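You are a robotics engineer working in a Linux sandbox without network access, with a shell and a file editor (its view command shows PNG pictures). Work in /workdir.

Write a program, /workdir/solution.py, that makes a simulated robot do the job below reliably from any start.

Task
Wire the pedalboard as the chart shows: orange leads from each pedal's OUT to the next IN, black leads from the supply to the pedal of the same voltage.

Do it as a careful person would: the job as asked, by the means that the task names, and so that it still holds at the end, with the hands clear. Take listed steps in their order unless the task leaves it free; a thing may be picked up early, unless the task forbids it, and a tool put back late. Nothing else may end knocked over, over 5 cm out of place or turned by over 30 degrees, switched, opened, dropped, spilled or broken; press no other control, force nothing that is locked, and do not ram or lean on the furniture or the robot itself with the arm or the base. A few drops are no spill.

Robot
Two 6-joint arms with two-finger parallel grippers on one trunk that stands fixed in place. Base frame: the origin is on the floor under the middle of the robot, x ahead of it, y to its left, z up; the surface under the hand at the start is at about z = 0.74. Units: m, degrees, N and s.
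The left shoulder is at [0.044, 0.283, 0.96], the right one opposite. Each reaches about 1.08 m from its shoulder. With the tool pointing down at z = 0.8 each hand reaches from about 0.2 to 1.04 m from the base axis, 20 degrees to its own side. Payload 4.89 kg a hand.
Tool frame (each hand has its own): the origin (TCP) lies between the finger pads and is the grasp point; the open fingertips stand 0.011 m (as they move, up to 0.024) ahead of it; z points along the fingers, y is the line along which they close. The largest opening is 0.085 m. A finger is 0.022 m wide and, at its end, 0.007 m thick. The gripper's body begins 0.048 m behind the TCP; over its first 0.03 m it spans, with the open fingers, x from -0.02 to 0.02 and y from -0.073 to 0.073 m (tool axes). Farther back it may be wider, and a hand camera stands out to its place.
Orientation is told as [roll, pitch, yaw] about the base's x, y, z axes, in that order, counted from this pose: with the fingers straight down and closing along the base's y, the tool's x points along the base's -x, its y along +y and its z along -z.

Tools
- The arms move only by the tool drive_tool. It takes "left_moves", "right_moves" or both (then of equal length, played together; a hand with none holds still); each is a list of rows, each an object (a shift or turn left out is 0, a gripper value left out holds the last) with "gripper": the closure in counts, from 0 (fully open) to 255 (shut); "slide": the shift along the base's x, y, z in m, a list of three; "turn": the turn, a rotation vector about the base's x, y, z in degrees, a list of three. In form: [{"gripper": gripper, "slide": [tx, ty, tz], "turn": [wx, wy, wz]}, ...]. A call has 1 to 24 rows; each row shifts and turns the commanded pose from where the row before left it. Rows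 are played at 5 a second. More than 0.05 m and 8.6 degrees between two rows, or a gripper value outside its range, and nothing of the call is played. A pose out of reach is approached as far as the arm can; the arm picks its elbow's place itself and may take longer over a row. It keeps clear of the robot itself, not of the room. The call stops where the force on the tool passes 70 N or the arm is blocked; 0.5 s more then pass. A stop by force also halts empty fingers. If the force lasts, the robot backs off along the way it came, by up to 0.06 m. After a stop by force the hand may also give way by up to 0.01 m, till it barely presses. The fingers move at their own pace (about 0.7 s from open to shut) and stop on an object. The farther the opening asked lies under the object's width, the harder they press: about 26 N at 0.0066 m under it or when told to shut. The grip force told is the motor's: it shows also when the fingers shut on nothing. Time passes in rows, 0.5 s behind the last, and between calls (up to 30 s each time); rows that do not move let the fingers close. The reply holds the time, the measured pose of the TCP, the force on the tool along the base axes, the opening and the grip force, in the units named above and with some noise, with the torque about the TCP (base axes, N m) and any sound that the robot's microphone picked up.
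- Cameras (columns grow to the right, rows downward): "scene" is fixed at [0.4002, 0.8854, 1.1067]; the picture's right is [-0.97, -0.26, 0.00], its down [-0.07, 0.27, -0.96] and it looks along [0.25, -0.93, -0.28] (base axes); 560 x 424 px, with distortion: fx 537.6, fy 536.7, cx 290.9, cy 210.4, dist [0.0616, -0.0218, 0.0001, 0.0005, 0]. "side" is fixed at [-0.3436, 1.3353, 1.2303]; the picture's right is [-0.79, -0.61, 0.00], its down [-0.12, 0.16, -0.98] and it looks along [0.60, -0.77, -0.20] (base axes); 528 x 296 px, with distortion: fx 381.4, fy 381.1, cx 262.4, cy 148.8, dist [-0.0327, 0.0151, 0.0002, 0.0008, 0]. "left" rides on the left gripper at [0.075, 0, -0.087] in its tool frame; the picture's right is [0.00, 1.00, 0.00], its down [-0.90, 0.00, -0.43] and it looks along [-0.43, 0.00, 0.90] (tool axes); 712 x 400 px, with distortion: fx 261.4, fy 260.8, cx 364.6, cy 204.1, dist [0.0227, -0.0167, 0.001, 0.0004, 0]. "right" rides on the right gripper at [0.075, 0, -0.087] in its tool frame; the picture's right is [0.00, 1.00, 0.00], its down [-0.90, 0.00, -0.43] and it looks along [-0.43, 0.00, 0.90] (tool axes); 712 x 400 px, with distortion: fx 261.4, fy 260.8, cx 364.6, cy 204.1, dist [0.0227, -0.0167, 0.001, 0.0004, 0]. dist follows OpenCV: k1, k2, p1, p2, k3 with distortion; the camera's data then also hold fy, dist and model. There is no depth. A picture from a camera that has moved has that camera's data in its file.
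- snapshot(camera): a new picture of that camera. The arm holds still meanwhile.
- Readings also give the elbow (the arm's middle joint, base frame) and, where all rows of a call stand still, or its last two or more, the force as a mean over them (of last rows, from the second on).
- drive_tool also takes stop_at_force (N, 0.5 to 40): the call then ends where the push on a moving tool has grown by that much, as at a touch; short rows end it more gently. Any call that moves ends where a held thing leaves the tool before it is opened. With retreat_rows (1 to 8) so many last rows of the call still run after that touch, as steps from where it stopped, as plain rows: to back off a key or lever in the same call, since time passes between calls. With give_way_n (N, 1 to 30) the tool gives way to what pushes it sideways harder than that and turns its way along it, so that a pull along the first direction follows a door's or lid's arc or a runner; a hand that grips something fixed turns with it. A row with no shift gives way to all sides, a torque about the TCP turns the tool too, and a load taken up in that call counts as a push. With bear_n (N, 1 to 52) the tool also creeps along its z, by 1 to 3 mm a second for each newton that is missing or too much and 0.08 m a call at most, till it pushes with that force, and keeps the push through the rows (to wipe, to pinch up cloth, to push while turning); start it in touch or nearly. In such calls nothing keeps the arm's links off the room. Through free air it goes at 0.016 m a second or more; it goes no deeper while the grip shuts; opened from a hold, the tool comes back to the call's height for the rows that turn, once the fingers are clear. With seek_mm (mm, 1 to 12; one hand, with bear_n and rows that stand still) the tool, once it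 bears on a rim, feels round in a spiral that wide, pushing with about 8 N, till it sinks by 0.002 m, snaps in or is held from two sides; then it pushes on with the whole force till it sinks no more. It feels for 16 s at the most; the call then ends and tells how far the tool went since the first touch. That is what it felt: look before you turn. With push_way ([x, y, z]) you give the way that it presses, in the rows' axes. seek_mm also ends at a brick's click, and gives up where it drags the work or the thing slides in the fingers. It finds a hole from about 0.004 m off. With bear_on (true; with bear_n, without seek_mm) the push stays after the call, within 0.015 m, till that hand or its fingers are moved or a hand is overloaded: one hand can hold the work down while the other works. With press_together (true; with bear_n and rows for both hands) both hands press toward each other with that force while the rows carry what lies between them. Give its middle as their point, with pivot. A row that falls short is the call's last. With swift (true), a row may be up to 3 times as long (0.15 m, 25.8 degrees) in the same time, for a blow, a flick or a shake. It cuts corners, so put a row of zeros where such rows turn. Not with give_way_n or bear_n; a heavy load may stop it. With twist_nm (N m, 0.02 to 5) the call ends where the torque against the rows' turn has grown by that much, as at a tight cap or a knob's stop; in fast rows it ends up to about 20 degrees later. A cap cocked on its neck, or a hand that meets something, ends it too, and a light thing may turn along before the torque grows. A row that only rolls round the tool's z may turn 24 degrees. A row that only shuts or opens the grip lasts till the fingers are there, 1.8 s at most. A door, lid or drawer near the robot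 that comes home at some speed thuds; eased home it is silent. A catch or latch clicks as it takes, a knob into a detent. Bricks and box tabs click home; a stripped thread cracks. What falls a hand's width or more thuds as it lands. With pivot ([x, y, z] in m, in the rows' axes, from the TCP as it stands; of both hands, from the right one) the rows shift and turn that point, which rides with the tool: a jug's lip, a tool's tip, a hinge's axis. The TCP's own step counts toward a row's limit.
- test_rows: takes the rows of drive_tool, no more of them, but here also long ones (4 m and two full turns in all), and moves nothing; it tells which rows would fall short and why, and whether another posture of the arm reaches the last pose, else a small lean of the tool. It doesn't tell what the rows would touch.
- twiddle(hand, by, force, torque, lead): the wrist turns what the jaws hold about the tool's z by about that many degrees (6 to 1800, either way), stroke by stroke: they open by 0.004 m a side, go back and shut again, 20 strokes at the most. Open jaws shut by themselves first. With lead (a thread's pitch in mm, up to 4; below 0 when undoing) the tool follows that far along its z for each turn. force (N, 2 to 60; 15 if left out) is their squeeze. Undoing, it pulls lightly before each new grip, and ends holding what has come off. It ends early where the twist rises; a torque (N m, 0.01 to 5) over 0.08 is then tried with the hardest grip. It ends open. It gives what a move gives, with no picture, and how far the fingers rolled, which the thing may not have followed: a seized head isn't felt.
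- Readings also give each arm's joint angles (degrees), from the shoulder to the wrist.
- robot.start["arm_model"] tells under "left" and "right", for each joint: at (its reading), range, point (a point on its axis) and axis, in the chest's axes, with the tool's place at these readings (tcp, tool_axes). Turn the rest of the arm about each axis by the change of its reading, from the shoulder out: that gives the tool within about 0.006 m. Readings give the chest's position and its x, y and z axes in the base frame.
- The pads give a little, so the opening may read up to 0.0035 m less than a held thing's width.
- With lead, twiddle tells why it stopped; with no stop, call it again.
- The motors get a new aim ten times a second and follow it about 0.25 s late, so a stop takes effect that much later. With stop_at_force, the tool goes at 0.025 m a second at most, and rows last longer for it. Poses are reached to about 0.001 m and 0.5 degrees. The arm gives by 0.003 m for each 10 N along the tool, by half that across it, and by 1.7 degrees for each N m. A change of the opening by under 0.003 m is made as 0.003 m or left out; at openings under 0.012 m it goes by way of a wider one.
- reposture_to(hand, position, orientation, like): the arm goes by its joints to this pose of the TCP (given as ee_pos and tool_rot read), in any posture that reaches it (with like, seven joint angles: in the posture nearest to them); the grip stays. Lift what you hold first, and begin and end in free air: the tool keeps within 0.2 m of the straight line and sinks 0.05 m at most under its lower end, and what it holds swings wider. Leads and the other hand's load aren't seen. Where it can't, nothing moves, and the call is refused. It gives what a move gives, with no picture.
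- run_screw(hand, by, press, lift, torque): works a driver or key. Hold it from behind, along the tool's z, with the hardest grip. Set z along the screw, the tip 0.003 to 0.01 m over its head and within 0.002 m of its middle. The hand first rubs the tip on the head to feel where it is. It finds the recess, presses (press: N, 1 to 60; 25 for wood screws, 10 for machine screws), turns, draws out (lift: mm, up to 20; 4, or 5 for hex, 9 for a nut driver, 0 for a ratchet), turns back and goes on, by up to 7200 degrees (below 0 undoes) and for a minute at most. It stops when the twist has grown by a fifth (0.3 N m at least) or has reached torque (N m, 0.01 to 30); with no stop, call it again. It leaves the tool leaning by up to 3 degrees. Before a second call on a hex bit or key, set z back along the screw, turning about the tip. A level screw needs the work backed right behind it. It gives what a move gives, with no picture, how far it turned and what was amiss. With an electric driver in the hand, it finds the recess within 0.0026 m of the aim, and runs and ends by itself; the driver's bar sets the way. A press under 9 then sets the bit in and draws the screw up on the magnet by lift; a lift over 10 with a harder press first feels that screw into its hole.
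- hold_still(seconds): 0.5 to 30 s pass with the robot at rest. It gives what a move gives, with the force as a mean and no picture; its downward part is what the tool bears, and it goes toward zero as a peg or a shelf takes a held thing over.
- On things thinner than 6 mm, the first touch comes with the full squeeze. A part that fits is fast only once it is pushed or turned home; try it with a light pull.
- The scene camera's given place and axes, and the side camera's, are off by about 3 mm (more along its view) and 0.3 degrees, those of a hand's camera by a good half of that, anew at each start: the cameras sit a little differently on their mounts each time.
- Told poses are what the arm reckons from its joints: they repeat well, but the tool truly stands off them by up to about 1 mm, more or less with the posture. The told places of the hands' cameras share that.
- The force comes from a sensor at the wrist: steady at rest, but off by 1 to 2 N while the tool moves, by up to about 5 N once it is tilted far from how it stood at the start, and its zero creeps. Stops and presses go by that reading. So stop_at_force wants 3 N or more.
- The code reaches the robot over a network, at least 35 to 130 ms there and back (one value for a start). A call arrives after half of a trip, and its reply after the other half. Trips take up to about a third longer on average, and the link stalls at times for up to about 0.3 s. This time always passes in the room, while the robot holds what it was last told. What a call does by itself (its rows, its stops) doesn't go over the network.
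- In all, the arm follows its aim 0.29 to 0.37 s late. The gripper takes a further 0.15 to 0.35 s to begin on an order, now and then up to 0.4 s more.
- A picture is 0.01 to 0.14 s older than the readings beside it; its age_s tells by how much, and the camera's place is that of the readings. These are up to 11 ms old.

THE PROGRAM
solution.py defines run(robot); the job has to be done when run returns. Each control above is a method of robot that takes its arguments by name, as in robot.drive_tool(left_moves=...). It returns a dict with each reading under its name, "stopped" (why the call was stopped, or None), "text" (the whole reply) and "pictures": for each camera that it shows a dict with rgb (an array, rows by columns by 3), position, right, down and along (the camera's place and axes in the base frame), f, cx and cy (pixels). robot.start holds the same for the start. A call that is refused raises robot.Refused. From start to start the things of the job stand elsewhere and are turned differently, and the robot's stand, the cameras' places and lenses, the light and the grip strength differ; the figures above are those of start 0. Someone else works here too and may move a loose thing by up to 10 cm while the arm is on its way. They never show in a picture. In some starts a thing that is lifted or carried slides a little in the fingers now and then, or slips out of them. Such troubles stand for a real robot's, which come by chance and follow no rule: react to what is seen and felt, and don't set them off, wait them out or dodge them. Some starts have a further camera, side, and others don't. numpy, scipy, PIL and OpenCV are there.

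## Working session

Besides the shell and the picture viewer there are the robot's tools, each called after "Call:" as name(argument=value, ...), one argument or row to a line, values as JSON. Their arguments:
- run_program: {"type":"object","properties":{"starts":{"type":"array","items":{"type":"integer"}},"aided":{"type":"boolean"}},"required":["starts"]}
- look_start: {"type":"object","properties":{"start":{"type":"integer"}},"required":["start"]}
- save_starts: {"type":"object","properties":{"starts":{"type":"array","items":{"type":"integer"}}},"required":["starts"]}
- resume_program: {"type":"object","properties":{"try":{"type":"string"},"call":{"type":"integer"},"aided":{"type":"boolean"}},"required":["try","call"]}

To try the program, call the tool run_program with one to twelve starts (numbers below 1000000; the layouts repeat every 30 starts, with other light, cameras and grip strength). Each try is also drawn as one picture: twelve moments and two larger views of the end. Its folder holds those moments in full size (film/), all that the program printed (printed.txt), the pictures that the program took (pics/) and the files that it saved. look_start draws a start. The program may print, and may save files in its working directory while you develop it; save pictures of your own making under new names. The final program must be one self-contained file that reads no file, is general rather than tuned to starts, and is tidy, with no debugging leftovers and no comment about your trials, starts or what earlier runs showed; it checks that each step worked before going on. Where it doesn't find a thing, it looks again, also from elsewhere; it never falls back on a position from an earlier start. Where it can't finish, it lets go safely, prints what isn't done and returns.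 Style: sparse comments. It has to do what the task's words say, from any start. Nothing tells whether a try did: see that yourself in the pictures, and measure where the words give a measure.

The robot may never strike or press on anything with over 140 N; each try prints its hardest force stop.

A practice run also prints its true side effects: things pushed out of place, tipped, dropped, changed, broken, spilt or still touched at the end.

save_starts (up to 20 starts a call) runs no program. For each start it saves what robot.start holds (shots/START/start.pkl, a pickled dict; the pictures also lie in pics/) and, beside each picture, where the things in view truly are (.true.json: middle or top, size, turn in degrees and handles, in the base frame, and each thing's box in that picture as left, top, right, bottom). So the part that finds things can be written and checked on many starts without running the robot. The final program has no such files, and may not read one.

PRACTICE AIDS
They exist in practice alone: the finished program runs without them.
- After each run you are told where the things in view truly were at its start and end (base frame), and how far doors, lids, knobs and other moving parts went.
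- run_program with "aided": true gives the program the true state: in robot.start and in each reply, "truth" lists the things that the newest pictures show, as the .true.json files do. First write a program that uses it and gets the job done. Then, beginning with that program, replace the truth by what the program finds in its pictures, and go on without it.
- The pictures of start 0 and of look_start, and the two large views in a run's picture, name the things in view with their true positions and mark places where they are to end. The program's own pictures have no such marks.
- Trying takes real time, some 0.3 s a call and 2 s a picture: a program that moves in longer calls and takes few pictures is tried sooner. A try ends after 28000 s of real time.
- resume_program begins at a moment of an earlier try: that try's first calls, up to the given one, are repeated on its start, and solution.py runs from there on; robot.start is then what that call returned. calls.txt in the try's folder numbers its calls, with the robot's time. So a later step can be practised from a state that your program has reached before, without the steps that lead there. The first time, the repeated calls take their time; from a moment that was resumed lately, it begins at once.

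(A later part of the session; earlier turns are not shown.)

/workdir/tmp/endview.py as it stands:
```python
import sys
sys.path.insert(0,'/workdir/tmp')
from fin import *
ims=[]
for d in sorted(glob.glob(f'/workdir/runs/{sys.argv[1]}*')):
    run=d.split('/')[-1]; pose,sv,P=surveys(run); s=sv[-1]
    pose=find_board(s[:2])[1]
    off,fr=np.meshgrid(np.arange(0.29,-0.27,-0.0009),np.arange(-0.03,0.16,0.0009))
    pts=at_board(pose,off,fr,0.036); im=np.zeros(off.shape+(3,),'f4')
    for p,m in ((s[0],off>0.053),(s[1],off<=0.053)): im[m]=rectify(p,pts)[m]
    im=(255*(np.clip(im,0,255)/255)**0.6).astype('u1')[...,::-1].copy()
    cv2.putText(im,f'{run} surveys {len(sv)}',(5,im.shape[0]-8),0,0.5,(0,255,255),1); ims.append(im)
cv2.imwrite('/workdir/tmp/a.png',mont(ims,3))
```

Call:
run_program(
  starts=[1260,1292,1323,1355,1387,1418,1450,1481,1513,1544,1575,1607],
)

```text
start 1260: the program ran to its end; ended at 1446 s after 687 calls; force stops 0; side effects: none; picture: runs/046_start1260/film.png
truly, at the start (base frame, m): patch lead middle [0.714, 0.265, 0.743]; patch plug middle [0.716, 0.38, 0.747], turned 1.0 degrees; patch plug middle [0.758, 0.378, 0.747], turned 4.0 degrees; patch lead middle [0.679, -0.027, 0.748]; patch plug middle [0.665, 0.09, 0.747], turned -170.0 degrees; patch plug middle [0.712, 0.08, 0.748], turned 173.0 degrees; patch lead middle [0.666, -0.303, 0.743]; patch plug middle [0.654, -0.185, 0.747], turned 3.0 degrees; patch plug middle [0.696, -0.188, 0.747], turned 142.0 degrees; power lead middle [0.48, 0.108, 0.743]; power plug middle [0.524, 0.207, 0.746], turned -9.0 degrees; power plug middle [0.559, 0.183, 0.746], turned -30.0 degrees; power lead middle [0.62, -0.055, 0.743]; power plug middle [0.55, 0.029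, 0.746], turned 40.0 degrees; power plug middle [0.587, 0.048, 0.746], turned -162.0 degrees; power lead middle [0.444, -0.201, 0.743]
truly, at the end (base frame, m): patch lead middle [0.624, 0.209, 0.759]; patch plug middle [0.738, 0.212, 0.776], turned -90.0 degrees; patch plug middle [0.736, 0.168, 0.776], turned 85.0 degrees; patch lead middle [0.633, 0.036, 0.763]; patch plug middle [0.734, 0.106, 0.776], turned 89.0 degrees; patch plug middle [0.727, -0.043, 0.776], turned -95.0 degrees; patch lead middle [0.608, -0.137, 0.76]; patch plug middle [0.725, -0.106, 0.776], turned -91.0 degrees; patch plug middle [0.722, -0.175, 0.776], turned -91.0 degrees; power lead middle [0.631, 0.152, 0.765]; power plug middle [0.732, 0.243, 0.776], turned -91.0 degrees; power plug middle [0.725, 0.063, 0.776], turned -93.0 degrees; power lead middle [0.618, -0.017, 0.759]; power plug middle [0.723, 0.031, 0.776], turned -91.0 degrees; power plug middle [0.719, -0.074, 0.776], turned 84.0 degrees; power lead middle [0.63, 0.062, 0.766]

start 1292: the program ran to its end; ended at 1039 s after 540 calls; force stops 0; side effects: none; picture: runs/046_start1292/film.png
truly, at the start (base frame, m): patch lead middle [0.572, 0.066, 0.743]; patch plug middle [0.541, 0.156, 0.747], turned 27.0 degrees; patch plug middle [0.582, 0.166, 0.747], turned 178.0 degrees; patch lead middle [0.541, -0.105, 0.745]; patch plug middle [0.547, 0.016, 0.747], turned 139.0 degrees; patch plug middle [0.588, 0.003, 0.747], turned 123.0 degrees; patch lead middle [0.581, -0.364, 0.743]; patch plug middle [0.552, -0.248, 0.747], turned 13.0 degrees; patch plug middle [0.594, -0.245, 0.747], turned 146.0 degrees; power lead middle [0.463, 0.192, 0.743]; power plug middle [0.489, 0.297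, 0.746], turned 2.0 degrees; power plug middle [0.527, 0.28, 0.746], turned -19.0 degrees; power lead middle [0.513, -0.136, 0.742]; power plug middle [0.438, -0.056, 0.746], turned -154.0 degrees; power plug middle [0.473, -0.035, 0.746], turned -174.0 degrees; power lead middle [0.465, -0.331, 0.743]
truly, at the end (base frame, m): patch lead middle [0.549, 0.112, 0.759]; patch plug middle [0.643, 0.117, 0.776], turned 83.0 degrees; patch plug middle [0.641, 0.073, 0.776], turned -88.0 degrees; patch lead middle [0.526, -0.06, 0.759]; patch plug middle [0.639, 0.011, 0.776], turned -91.0 degrees; patch plug middle [0.633, -0.139, 0.776], turned -16.0 degrees; patch lead middle [0.515, -0.232, 0.76]; patch plug middle [0.631, -0.201, 0.776], turned -91.0 degrees; patch plug middle [0.628, -0.27, 0.776], turned 78.0 degrees; power lead middle [0.556, 0.05, 0.775]; power plug middle [0.63, -0.032, 0.776], turned -103.0 degrees; power plug middle [0.637, 0.148, 0.776], turned 180.0 degrees; power lead middle [0.529, -0.027, 0.76]; power plug middle [0.633, 0.042, 0.776], turned -91.0 degrees; power plug middle [0.628, -0.095, 0.776], turned 90.0 degrees; power lead middle [0.524, -0.115, 0.759]

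start 1323: the program ran to its end; ended at 1199 s after 588 calls; force stops 0; side effects: none; picture: runs/046_start1323/film.png
truly, at the start (base frame, m): patch lead middle [0.586, 0.089, 0.743]; patch plug middle [0.591, 0.208, 0.747], turned -2.0 degrees; patch plug middle [0.632, 0.199, 0.747], turned 124.0 degrees; patch lead middle [0.604, -0.058, 0.743]; patch plug middle [0.592, 0.06, 0.747], turned -1.0 degrees; patch plug middle [0.634, 0.057, 0.747], turned 147.0 degrees; patch lead middle [0.6, -0.305, 0.743]; patch plug middle [0.593, -0.186, 0.747], turned 1.0 degrees; patch plug middle [0.635, -0.191, 0.747], turned 138.0 degrees; power lead middle [0.551, 0.216, 0.742]; power plug middle [0.508, 0.313, 0.746], turned 127.0 degrees; power plug middle [0.548, 0.326, 0.746], turned 21.0 degrees; power lead middle [0.467, -0.097, 0.743]; power plug middle [0.5, 0.007, 0.746], turned -9.0 degrees; power plug middle [0.537, -0.013, 0.746], turned -16.0 degrees; power lead middle [0.474, -0.303, 0.743]
truly, at the end (base frame, m): patch lead middle [0.555, 0.143, 0.759]; patch plug middle [0.669, 0.17, 0.776], turned -81.0 degrees; patch plug middle [0.67, 0.126, 0.776], turned 90.0 degrees; patch lead middle [0.577, -0.014, 0.76]; patch plug middle [0.676, -0.086, 0.776], turned -85.0 degrees; patch plug middle [0.672, 0.063, 0.776], turned -86.0 degrees; patch lead middle [0.564, -0.185, 0.76]; patch plug middle [0.678, -0.148, 0.776], turned -63.0 degrees; patch plug middle [0.68, -0.217, 0.776], turned 90.0 degrees; power lead middle [0.594, 0.093, 0.768]; power plug middle [0.666, 0.019, 0.776], turned -91.0 degrees; power plug middle [0.661, 0.2, 0.776], turned -86.0 degrees; power lead middle [0.565, 0.019, 0.76]; power plug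 middle [0.664, 0.094, 0.776], turned -88.0 degrees; power plug middle [0.668, -0.042, 0.776], turned -94.0 degrees; power lead middle [0.569, -0.08, 0.759]

start 1355: the program ran to its end; ended at 1075 s after 525 calls; force stops 0; side effects: none; picture: runs/046_start1355/film.png
truly, at the start (base frame, m): patch lead middle [0.629, 0.195, 0.744]; patch plug middle [0.656, 0.307, 0.747], turned 156.0 degrees; patch plug middle [0.691, 0.299, 0.747], turned 157.0 degrees; patch lead middle [0.626, -0.045, 0.743]; patch plug middle [0.599, 0.07, 0.747], turned 12.0 degrees; patch plug middle [0.641, 0.072, 0.747], turned 145.0 degrees; patch lead middle [0.59, -0.331, 0.744]; patch plug middle [0.593, -0.213, 0.747], turned 167.0 degrees; patch plug middle [0.635, -0.221, 0.747], turned 168.0 degrees; power lead middle [0.554, 0.183, 0.743]; power plug middle [0.47, 0.251, 0.746], turned 55.0 degrees; power plug middle [0.502, 0.278, 0.746], turned -162.0 degrees; power lead middle [0.541, -0.013, 0.743]; power plug middle [0.508, 0.09, 0.746], turned 26.0 degrees; power plug middle [0.55, 0.095, 0.746], turned 42.0 degrees; power lead middle [0.533, -0.344, 0.743]
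truly, at the end (base frame, m): patch lead middle [0.558, 0.108, 0.761]; patch plug middle [0.673, 0.131, 0.776], turned -87.0 degrees; patch plug middle [0.674, 0.087, 0.776], turned 88.0 degrees; patch lead middle [0.566, -0.051, 0.759]; patch plug middle [0.675, 0.025, 0.776], turned -22.0 degrees; patch plug middle [0.678, -0.124, 0.776], turned 89.0 degrees; patch lead middle [0.564, -0.222, 0.759]; patch plug middle [0.679, -0.186, 0.776], turned -53.0 degrees; patch plug middle [0.68, -0.255, 0.776], turned 90.0 degrees; power lead middle [0.596, 0.054, 0.771]; power plug middle [0.669, -0.019, 0.776], turned -92.0 degrees; power plug middle [0.666, 0.162, 0.776], turned 98.0 degrees; power lead middle [0.567, -0.018, 0.761]; power plug middle [0.667, 0.056, 0.776], turned -87.0 degrees; power plug middle [0.67, -0.081, 0.776], turned -86.0 degrees; power lead middle [0.567, -0.107, 0.759]

start 1387: the program ran to its end; ended at 1357 s after 645 calls; force stops 0; side effects: none; picture: runs/046_start1387/film.png
truly, at the start (base frame, m): patch lead middle [0.679, 0.249, 0.743]; patch plug middle [0.648, 0.364, 0.747], turned 6.0 degrees; patch plug middle [0.69, 0.368, 0.747], turned 170.0 degrees; patch lead middle [0.553, -0.001, 0.744]; patch plug middle [0.545, 0.118, 0.747], turned 179.0 degrees; patch plug middle [0.586, 0.114, 0.747], turned 173.0 degrees; patch lead middle [0.55, -0.265, 0.743]; patch plug middle [0.548, -0.147, 0.747], turned -1.0 degrees; patch plug middle [0.589, -0.153, 0.747], turned 137.0 degrees; power lead middle [0.489, 0.171, 0.743]; power plug middle [0.421, 0.256, 0.746], turned 48.0 degrees; power plug middle [0.458, 0.275, 0.746], turned 84.0 degrees; power lead middle [0.507, 0.042, 0.743];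 power plug middle [0.423, 0.111, 0.746], turned 42.0 degrees; power plug middle [0.456, 0.138, 0.746], turned -155.0 degrees; power lead middle [0.445, -0.196, 0.743]
truly, at the end (base frame, m): patch lead middle [0.541, 0.181, 0.761]; patch plug middle [0.646, 0.179, 0.776], turned 88.0 degrees; patch plug middle [0.646, 0.135, 0.776], turned 85.0 degrees; patch lead middle [0.533, 0.002, 0.759]; patch plug middle [0.644, 0.073, 0.776], turned 87.0 degrees; patch plug middle [0.64, -0.077, 0.776], turned 87.0 degrees; patch lead middle [0.522, -0.171, 0.76]; patch plug middle [0.639, -0.139, 0.776], turned -90.0 degrees; patch plug middle [0.637, -0.208, 0.776], turned 87.0 degrees; power lead middle [0.541, 0.123, 0.764]; power plug middle [0.641, 0.21, 0.776], turned -93.0 degrees; power plug middle [0.636, 0.03, 0.776], turned 90.0 degrees; power lead middle [0.535, 0.032, 0.761]; power plug middle [0.638, 0.104, 0.776], turned -93.0 degrees; power plug middle [0.634, -0.033, 0.776], turned 88.0 degrees; power lead middle [0.53, -0.053, 0.759]

start 1418: the program ran to its end; ended at 1007 s after 533 calls; force stops 0; side effects: none; picture: runs/046_start1418/film.png
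truly, at the start (base frame, m): patch lead middle [0.573, 0.283, 0.743]; patch plug middle [0.614, 0.395, 0.747], turned -23.0 degrees; patch plug middle [0.651, 0.373, 0.747], turned 116.0 degrees; patch lead middle [0.656, -0.066, 0.743]; patch plug middle [0.594, 0.035, 0.747], turned 93.0 degrees; patch plug middle [0.633, 0.05, 0.747], turned -162.0 degrees; patch lead middle [0.622, -0.266, 0.743]; patch plug middle [0.613, -0.148, 0.747], turned 3.0 degrees; patch plug middle [0.655, -0.152, 0.747], turned 46.0 degrees; power lead middle [0.474, 0.173, 0.743]; power plug middle [0.397, 0.25, 0.746], turned 58.0 degrees; power plug middle [0.432, 0.274, 0.746], turned 45.0 degrees; power lead middle [0.487, -0.021, 0.742]; power plug middle [0.458, 0.087, 0.746], turned 155.0 degrees; power plug middle [0.498, 0.076, 0.746], turned -10.0 degrees; power lead middle [0.477, -0.178, 0.743]
truly, at the end (base frame, m): patch lead middle [0.577, 0.184, 0.759]; patch plug middle [0.693, 0.206, 0.776], turned -90.0 degrees; patch plug middle [0.692, 0.162, 0.776], turned -86.0 degrees; patch lead middle [0.586, 0.015, 0.77]; patch plug middle [0.691, 0.1, 0.776], turned -91.0 degrees; patch plug middle [0.689, -0.05, 0.776], turned -90.0 degrees; patch lead middle [0.572, -0.145, 0.76]; patch plug middle [0.688, -0.112, 0.776], turned -90.0 degrees; patch plug middle [0.687, -0.181, 0.776], turned -88.0 degrees; power lead middle [0.587, 0.145, 0.769]; power plug middle [0.686, 0.237, 0.776], turned -90.0 degrees; power plug middle [0.683, 0.056, 0.776], turned -150.0 degrees; power lead middle [0.589, 0.035, 0.781]; power plug middle [0.684, 0.131, 0.776], turned -88.0 degrees; power plug middle [0.682, -0.006, 0.776], turned 88.0 degrees; power lead middle [0.587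, -0.024, 0.774]

start 1450: the program ran to its end; ended at 1284 s after 631 calls; force stops 0; side effects: none; picture: runs/046_start1450/film.png
truly, at the start (base frame, m): patch lead middle [0.62, 0.267, 0.743]; patch plug middle [0.582, 0.38, 0.747], turned 170.0 degrees; patch plug middle [0.624, 0.386, 0.747], turned 12.0 degrees; patch lead middle [0.588, 0.007, 0.743]; patch plug middle [0.545, 0.118, 0.747], turned 19.0 degrees; patch plug middle [0.587, 0.126, 0.747], turned 154.0 degrees; patch lead middle [0.545, -0.304, 0.743]; patch plug middle [0.542, -0.185, 0.747], turned -1.0 degrees; patch plug middle [0.584, -0.192, 0.747], turned 138.0 degrees; power lead middle [0.415, 0.248, 0.743]; power plug middle [0.443, 0.353, 0.746], turned 0.0 degrees; power plug middle [0.48, 0.335, 0.746], turned -20.0 degrees; power lead middle [0.486, -0.014, 0.743]; power plug middle [0.412, 0.065, 0.746], turned 58.0 degrees; power plug middle [0.447, 0.087, 0.746], turned 38.0 degrees; power lead middle [0.448, -0.301, 0.743]
truly, at the end (base frame, m): patch lead middle [0.53, 0.138, 0.766]; patch plug middle [0.639, 0.182, 0.776], turned -93.0 degrees; patch plug middle [0.637, 0.138, 0.776], turned 58.0 degrees; patch lead middle [0.532, 0.002, 0.758]; patch plug middle [0.628, -0.073, 0.776], turned -93.0 degrees; patch plug middle [0.635, 0.076, 0.776], turned -92.0 degrees; patch lead middle [0.509, -0.164, 0.76]; patch plug middle [0.625, -0.135, 0.776], turned 84.0 degrees; patch plug middle [0.623, -0.204, 0.776], turned 87.0 degrees; power lead middle [0.541, 0.117, 0.771]; power plug middle [0.625, 0.033, 0.776], turned -97.0 degrees; power plug middle [0.633, 0.214, 0.776], turned 67.0 degrees; power lead middle [0.525, 0.032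, 0.759]; power plug middle [0.629, 0.108, 0.776], turned -96.0 degrees; power plug middle [0.622, -0.029, 0.776], turned 34.0 degrees; power lead middle [0.519, -0.05, 0.758]

start 1481: the program ran to its end; ended at 1087 s after 532 calls; force stops 0; side effects: none; picture: runs/046_start1481/film.png
truly, at the start (base frame, m): patch lead middle [0.75, 0.282, 0.744]; patch plug middle [0.76, 0.384, 0.747], turned 17.0 degrees; patch plug middle [0.802, 0.388, 0.747], turned 7.0 degrees; patch lead middle [0.724, -0.015, 0.743]; patch plug middle [0.699, 0.101, 0.747], turned 12.0 degrees; patch plug middle [0.741, 0.102, 0.747], turned 142.0 degrees; patch lead middle [0.707, -0.255, 0.743]; patch plug middle [0.686, -0.138, 0.747], turned 8.0 degrees; patch plug middle [0.728, -0.138, 0.747], turned 144.0 degrees; power lead middle [0.696, 0.246, 0.742]; power plug middle [0.676, 0.353, 0.746], turned 12.0 degrees; power plug middle [0.718, 0.353, 0.746], turned 140.0 degrees; power lead middle [0.655, 0.05, 0.743]; power plug middle [0.593, 0.139, 0.746], turned 52.0 degrees; power plug middle [0.632, 0.156, 0.746], turned 28.0 degrees; power lead middle [0.589, -0.205, 0.743]
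truly, at the end (base frame, m): patch lead middle [0.665, 0.218, 0.759]; patch plug middle [0.767, 0.206, 0.776], turned 88.0 degrees; patch plug middle [0.769, 0.162, 0.776], turned -86.0 degrees; patch lead middle [0.664, 0.022, 0.759]; patch plug middle [0.771, 0.1, 0.776], turned -78.0 degrees; patch plug middle [0.777, -0.049, 0.776], turned 90.0 degrees; patch lead middle [0.666, -0.149, 0.76]; patch plug middle [0.78, -0.111, 0.776], turned -85.0 degrees; patch plug middle [0.783, -0.18, 0.776], turned 91.0 degrees; power lead middle [0.691, 0.127, 0.773]; power plug middle [0.766, 0.056, 0.776], turned -110.0 degrees; power plug middle [0.759, 0.237, 0.776], turned 97.0 degrees; power lead middle [0.665, 0.055, 0.761]; power plug middle [0.763, 0.131, 0.776], turned -91.0 degrees; power plug middle [0.768, -0.006, 0.776], turned -93.0 degrees; power lead middle [0.666, -0.034, 0.76]

start 1513: the program ran to its end; ended at 1074 s after 528 calls; force stops 0; side effects: none; picture: runs/046_start1513/film.png
truly, at the start (base frame, m): patch lead middle [0.671, 0.266, 0.743]; patch plug middle [0.649, 0.382, 0.747], turned 8.0 degrees; patch plug middle [0.691, 0.383, 0.747], turned 178.0 degrees; patch lead middle [0.622, -0.049, 0.743]; patch plug middle [0.606, 0.069, 0.747], turned 5.0 degrees; patch plug middle [0.648, 0.067, 0.747], turned 144.0 degrees; patch lead middle [0.603, -0.352, 0.743]; patch plug middle [0.605, -0.234, 0.747], turned -3.0 degrees; patch plug middle [0.646, -0.242, 0.747], turned 135.0 degrees; power lead middle [0.495, 0.166, 0.743]; power plug middle [0.494, 0.275, 0.746], turned 16.0 degrees; power plug middle [0.535, 0.267, 0.746], turned -5.0 degrees; power lead middle [0.535, -0.086, 0.743]; power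 plug middle [0.476, 0.005, 0.746], turned 48.0 degrees; power plug middle [0.515, 0.021, 0.746], turned 27.0 degrees; power lead middle [0.475, -0.288, 0.743]
truly, at the end (base frame, m): patch lead middle [0.586, 0.134, 0.765]; patch plug middle [0.692, 0.186, 0.776], turned -91.0 degrees; patch plug middle [0.691, 0.142, 0.776], turned 89.0 degrees; patch lead middle [0.579, 0.006, 0.759]; patch plug middle [0.69, 0.08, 0.776], turned -90.0 degrees; patch plug middle [0.688, -0.07, 0.776], turned -85.0 degrees; patch lead middle [0.571, -0.164, 0.76]; patch plug middle [0.686, -0.132, 0.776], turned 85.0 degrees; patch plug middle [0.685, -0.201, 0.776], turned 87.0 degrees; power lead middle [0.589, 0.128, 0.765]; power plug middle [0.682, 0.036, 0.776], turned -92.0 degrees; power plug middle [0.686, 0.217, 0.776], turned -86.0 degrees; power lead middle [0.586, 0.048, 0.766]; power plug middle [0.681, -0.026, 0.776], turned 87.0 degrees; power plug middle [0.684, 0.111, 0.776], turned 89.0 degrees; power lead middle [0.577, -0.049, 0.76]

start 1544: the program ran to its end; ended at 1085 s after 525 calls; force stops 0; side effects: none; picture: runs/046_start1544/film.png
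truly, at the start (base frame, m): patch lead middle [0.685, 0.172, 0.743]; patch plug middle [0.692, 0.291, 0.747], turned -6.0 degrees; patch plug middle [0.733, 0.281, 0.747], turned 130.0 degrees; patch lead middle [0.706, -0.093, 0.75]; patch plug middle [0.698, -0.002, 0.747], turned 4.0 degrees; patch plug middle [0.741, -0.004, 0.747], turned 176.0 degrees; patch lead middle [0.707, -0.267, 0.744]; patch plug middle [0.686, -0.149, 0.747], turned 179.0 degrees; patch plug middle [0.727, -0.15, 0.747], turned 156.0 degrees; power lead middle [0.563, 0.308, 0.743]; power plug middle [0.606, 0.408, 0.746], turned -8.0 degrees; power plug middle [0.641, 0.385, 0.746], turned -28.0 degrees; power lead middle [0.607, 0.005, 0.743]; power plug middle [0.585, 0.111, 0.746], turned 17.0 degrees; power plug middle [0.627, 0.112, 0.746], turned 6.0 degrees; power lead middle [0.638, -0.221, 0.743]
truly, at the end (base frame, m): patch lead middle [0.663, 0.16, 0.759]; patch plug middle [0.779, 0.178, 0.776], turned -89.0 degrees; patch plug middle [0.778, 0.134, 0.776], turned 86.0 degrees; patch lead middle [0.682, 0.006, 0.77]; patch plug middle [0.776, 0.072, 0.776], turned 87.0 degrees; patch plug middle [0.77, -0.078, 0.776], turned 87.0 degrees; patch lead middle [0.652, -0.17, 0.76]; patch plug middle [0.768, -0.14, 0.776], turned 79.0 degrees; patch plug middle [0.765, -0.209, 0.776], turned 87.0 degrees; power lead middle [0.699, 0.106, 0.77]; power plug middle [0.766, 0.028, 0.776], turned -99.0 degrees; power plug middle [0.773, 0.209, 0.776], turned 90.0 degrees; power lead middle [0.666, 0.033, 0.76]; power plug middle [0.77, 0.103, 0.776], turned -96.0 degrees; power plug middle [0.765, -0.034, 0.776], turned -93.0 degrees; power lead middle [0.66, -0.054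, 0.758]

start 1575: the program ran to its end; ended at 1074 s after 539 calls; force stops 0; side effects: none; picture: runs/046_start1575/film.png
truly, at the start (base frame, m): patch lead middle [0.639, 0.25, 0.743]; patch plug middle [0.665, 0.365, 0.747], turned -17.0 degrees; patch plug middle [0.704, 0.351, 0.747], turned -6.0 degrees; patch lead middle [0.636, -0.056, 0.743]; patch plug middle [0.609, 0.06, 0.747], turned 11.0 degrees; patch plug middle [0.651, 0.062, 0.747], turned 147.0 degrees; patch lead middle [0.639, -0.347, 0.745]; patch plug middle [0.605, -0.233, 0.747], turned -172.0 degrees; patch plug middle [0.646, -0.228, 0.747], turned -173.0 degrees; power lead middle [0.423, 0.189, 0.743]; power plug middle [0.409, 0.297, 0.746], turned 23.0 degrees; power plug middle [0.451, 0.294, 0.746], turned 2.0 degrees; power lead middle [0.454, -0.072, 0.743]; power plug middle [0.474, 0.035, 0.746], turned 5.0 degrees; power plug middle [0.513, 0.02, 0.746], turned -16.0 degrees; power lead middle [0.573, -0.322, 0.743]
truly, at the end (base frame, m): patch lead middle [0.562, 0.163, 0.759]; patch plug middle [0.676, 0.186, 0.776], turned -85.0 degrees; patch plug middle [0.678, 0.142, 0.776], turned -77.0 degrees; patch lead middle [0.573, 0.002, 0.759]; patch plug middle [0.68, 0.08, 0.776], turned 26.0 degrees; patch plug middle [0.685, -0.07, 0.776], turned 91.0 degrees; patch lead middle [0.574, -0.172, 0.76]; patch plug middle [0.687, -0.132, 0.776], turned -87.0 degrees; patch plug middle [0.69, -0.201, 0.776], turned -83.0 degrees; power lead middle [0.589, 0.122, 0.766]; power plug middle [0.675, 0.036, 0.776], turned 94.0 degrees; power plug middle [0.667, 0.217, 0.776], turned -91.0 degrees; power lead middle [0.573, 0.037, 0.76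]; power plug middle [0.672, 0.111, 0.776], turned -87.0 degrees; power plug middle [0.677, -0.026, 0.776], turned 96.0 degrees; power lead middle [0.593, -0.044, 0.757]

start 1607: the program ran to its end; ended at 1143 s after 564 calls; force stops 0; side effects: none; picture: runs/046_start1607/film.png
truly, at the start (base frame, m): patch lead middle [0.739, 0.226, 0.743]; patch plug middle [0.713, 0.316, 0.747], turned 49.0 degrees; patch plug middle [0.747, 0.341, 0.747], turned 50.0 degrees; patch lead middle [0.634, -0.134, 0.743]; patch plug middle [0.647, -0.016, 0.747], turned -9.0 degrees; patch plug middle [0.688, -0.029, 0.747], turned 129.0 degrees; patch lead middle [0.687, -0.388, 0.743]; patch plug middle [0.662, -0.272, 0.747], turned 10.0 degrees; patch plug middle [0.704, -0.271, 0.747], turned 148.0 degrees; power lead middle [0.53, 0.209, 0.743]; power plug middle [0.561, 0.313, 0.746], turned -1.0 degrees; power plug middle [0.598, 0.294, 0.746], turned -22.0 degrees; power lead middle [0.558, -0.086, 0.743]; power plug middle [0.561, 0.023, 0.746], turned 14.0 degrees; power plug middle [0.602, 0.014, 0.746], turned -7.0 degrees; power lead middle [0.57, -0.365, 0.743]
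truly, at the end (base frame, m): patch lead middle [0.652, 0.166, 0.759]; patch plug middle [0.742, 0.136, 0.776], turned 86.0 degrees; patch plug middle [0.74, 0.092, 0.776], turned -89.0 degrees; patch lead middle [0.627, -0.042, 0.76]; patch plug middle [0.739, 0.03, 0.776], turned -91.0 degrees; patch plug middle [0.735, -0.119, 0.776], turned -89.0 degrees; patch lead middle [0.617, -0.212, 0.76]; patch plug middle [0.732, -0.181, 0.776], turned 84.0 degrees; patch plug middle [0.731, -0.25, 0.776], turned 87.0 degrees; power lead middle [0.661, 0.062, 0.772]; power plug middle [0.73, -0.013, 0.776], turned -90.0 degrees; power plug middle [0.735, 0.168, 0.776], turned -91.0 degrees; power lead middle [0.63, -0.01, 0.76]; power plug middle [0.732, 0.062, 0.776], turned -93.0 degrees; power plug middle [0.729, -0.075, 0.776], turned 88.0 degrees; power lead middle [0.642, -0.089, 0.757]
```

```bash
cd /workdir; wc -c runs/046*/printed.txt | tail -13; cat runs/046_start1260/printed.txt; python3 tmp/endview.py 046; python3 tmp/events.py 046 | tail -14; cat tmp/events.py
```

```text
0 runs/046_start1260/printed.txt
0 runs/046_start1292/printed.txt
0 runs/046_start1323/printed.txt
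0 runs/046_start1355/printed.txt
0 runs/046_start1387/printed.txt
0 runs/046_start1418/printed.txt
0 runs/046_start1450/printed.txt
0 runs/046_start1481/printed.txt
0 runs/046_start1513/printed.txt
0 runs/046_start1544/printed.txt
0 runs/046_start1575/printed.txt
0 runs/046_start1607/printed.txt
0 total
046_start1260  h h h h h h hi hi h h h h h h hi hi h hi hi h h h h h hi hi hi hi hi hi 
046_start1292  h h h h h h h hi hi h hi hi h hi hi hi hi hi hi hi hi 
046_start1323  h h h h h h h h hi hi h h h hi hi h hi hi hi hi hi hi hi hi 
046_start1355  h h h h h h h hi hi h hi hi h hi hi hi hi hi hi hi hi 
046_start1387  h h h h h h h h SShi hi h h h hi hi h hi hi hi hi hi hi h h hi hi 
046_start1418  h h h h hi hi h hi hi h hi hi h h hi hi hi hi hi hi 
046_start1450  h h h h h h h h h h h hi hi h h hi hi h hi hi hi hi hi hi hi hi 
046_start1481  h h h h h h h hi hi h hi hi h hi hi hi hi hi hi hi hi 
046_start1513  h h h h h h h hi hi h hi hi h hi hi hi hi hi hi hi hi 
046_start1544  h h h h h h h hi hi h hi hi h hi hi hi hi hi hi hi hi 
046_start1575  h h h h h h hi hi h h h hi hi h hi hi hi hi hi hi hi hi 
046_start1607  h h h h h h h hi hi h hi hi h h hi hi hi hi hi hi hi hi 
import sys,glob,json
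import numpy as np
for d in sorted(glob.glob(f'/workdir/runs/{sys.argv[1]}*')):
    s=''
    for f in sorted(glob.glob(d+'/pics/*.json'),key=lambda f:int(f.split('/')[-1].split('_')[0])):
        if 'true' in f or f.split('/')[-1].startswith('000'): continue
        z=json.load(open(f))['position'][2]-0.74-0.087
        s+='S' if abs(z-0.29)<0.005 else 'h' if abs(z-0.13)<0.005 else 'i' if abs(z-0.076)<0.005 else '.'
    print(d.split('/')[-1], s.lstrip('.').replace('SSSS',' '))
```

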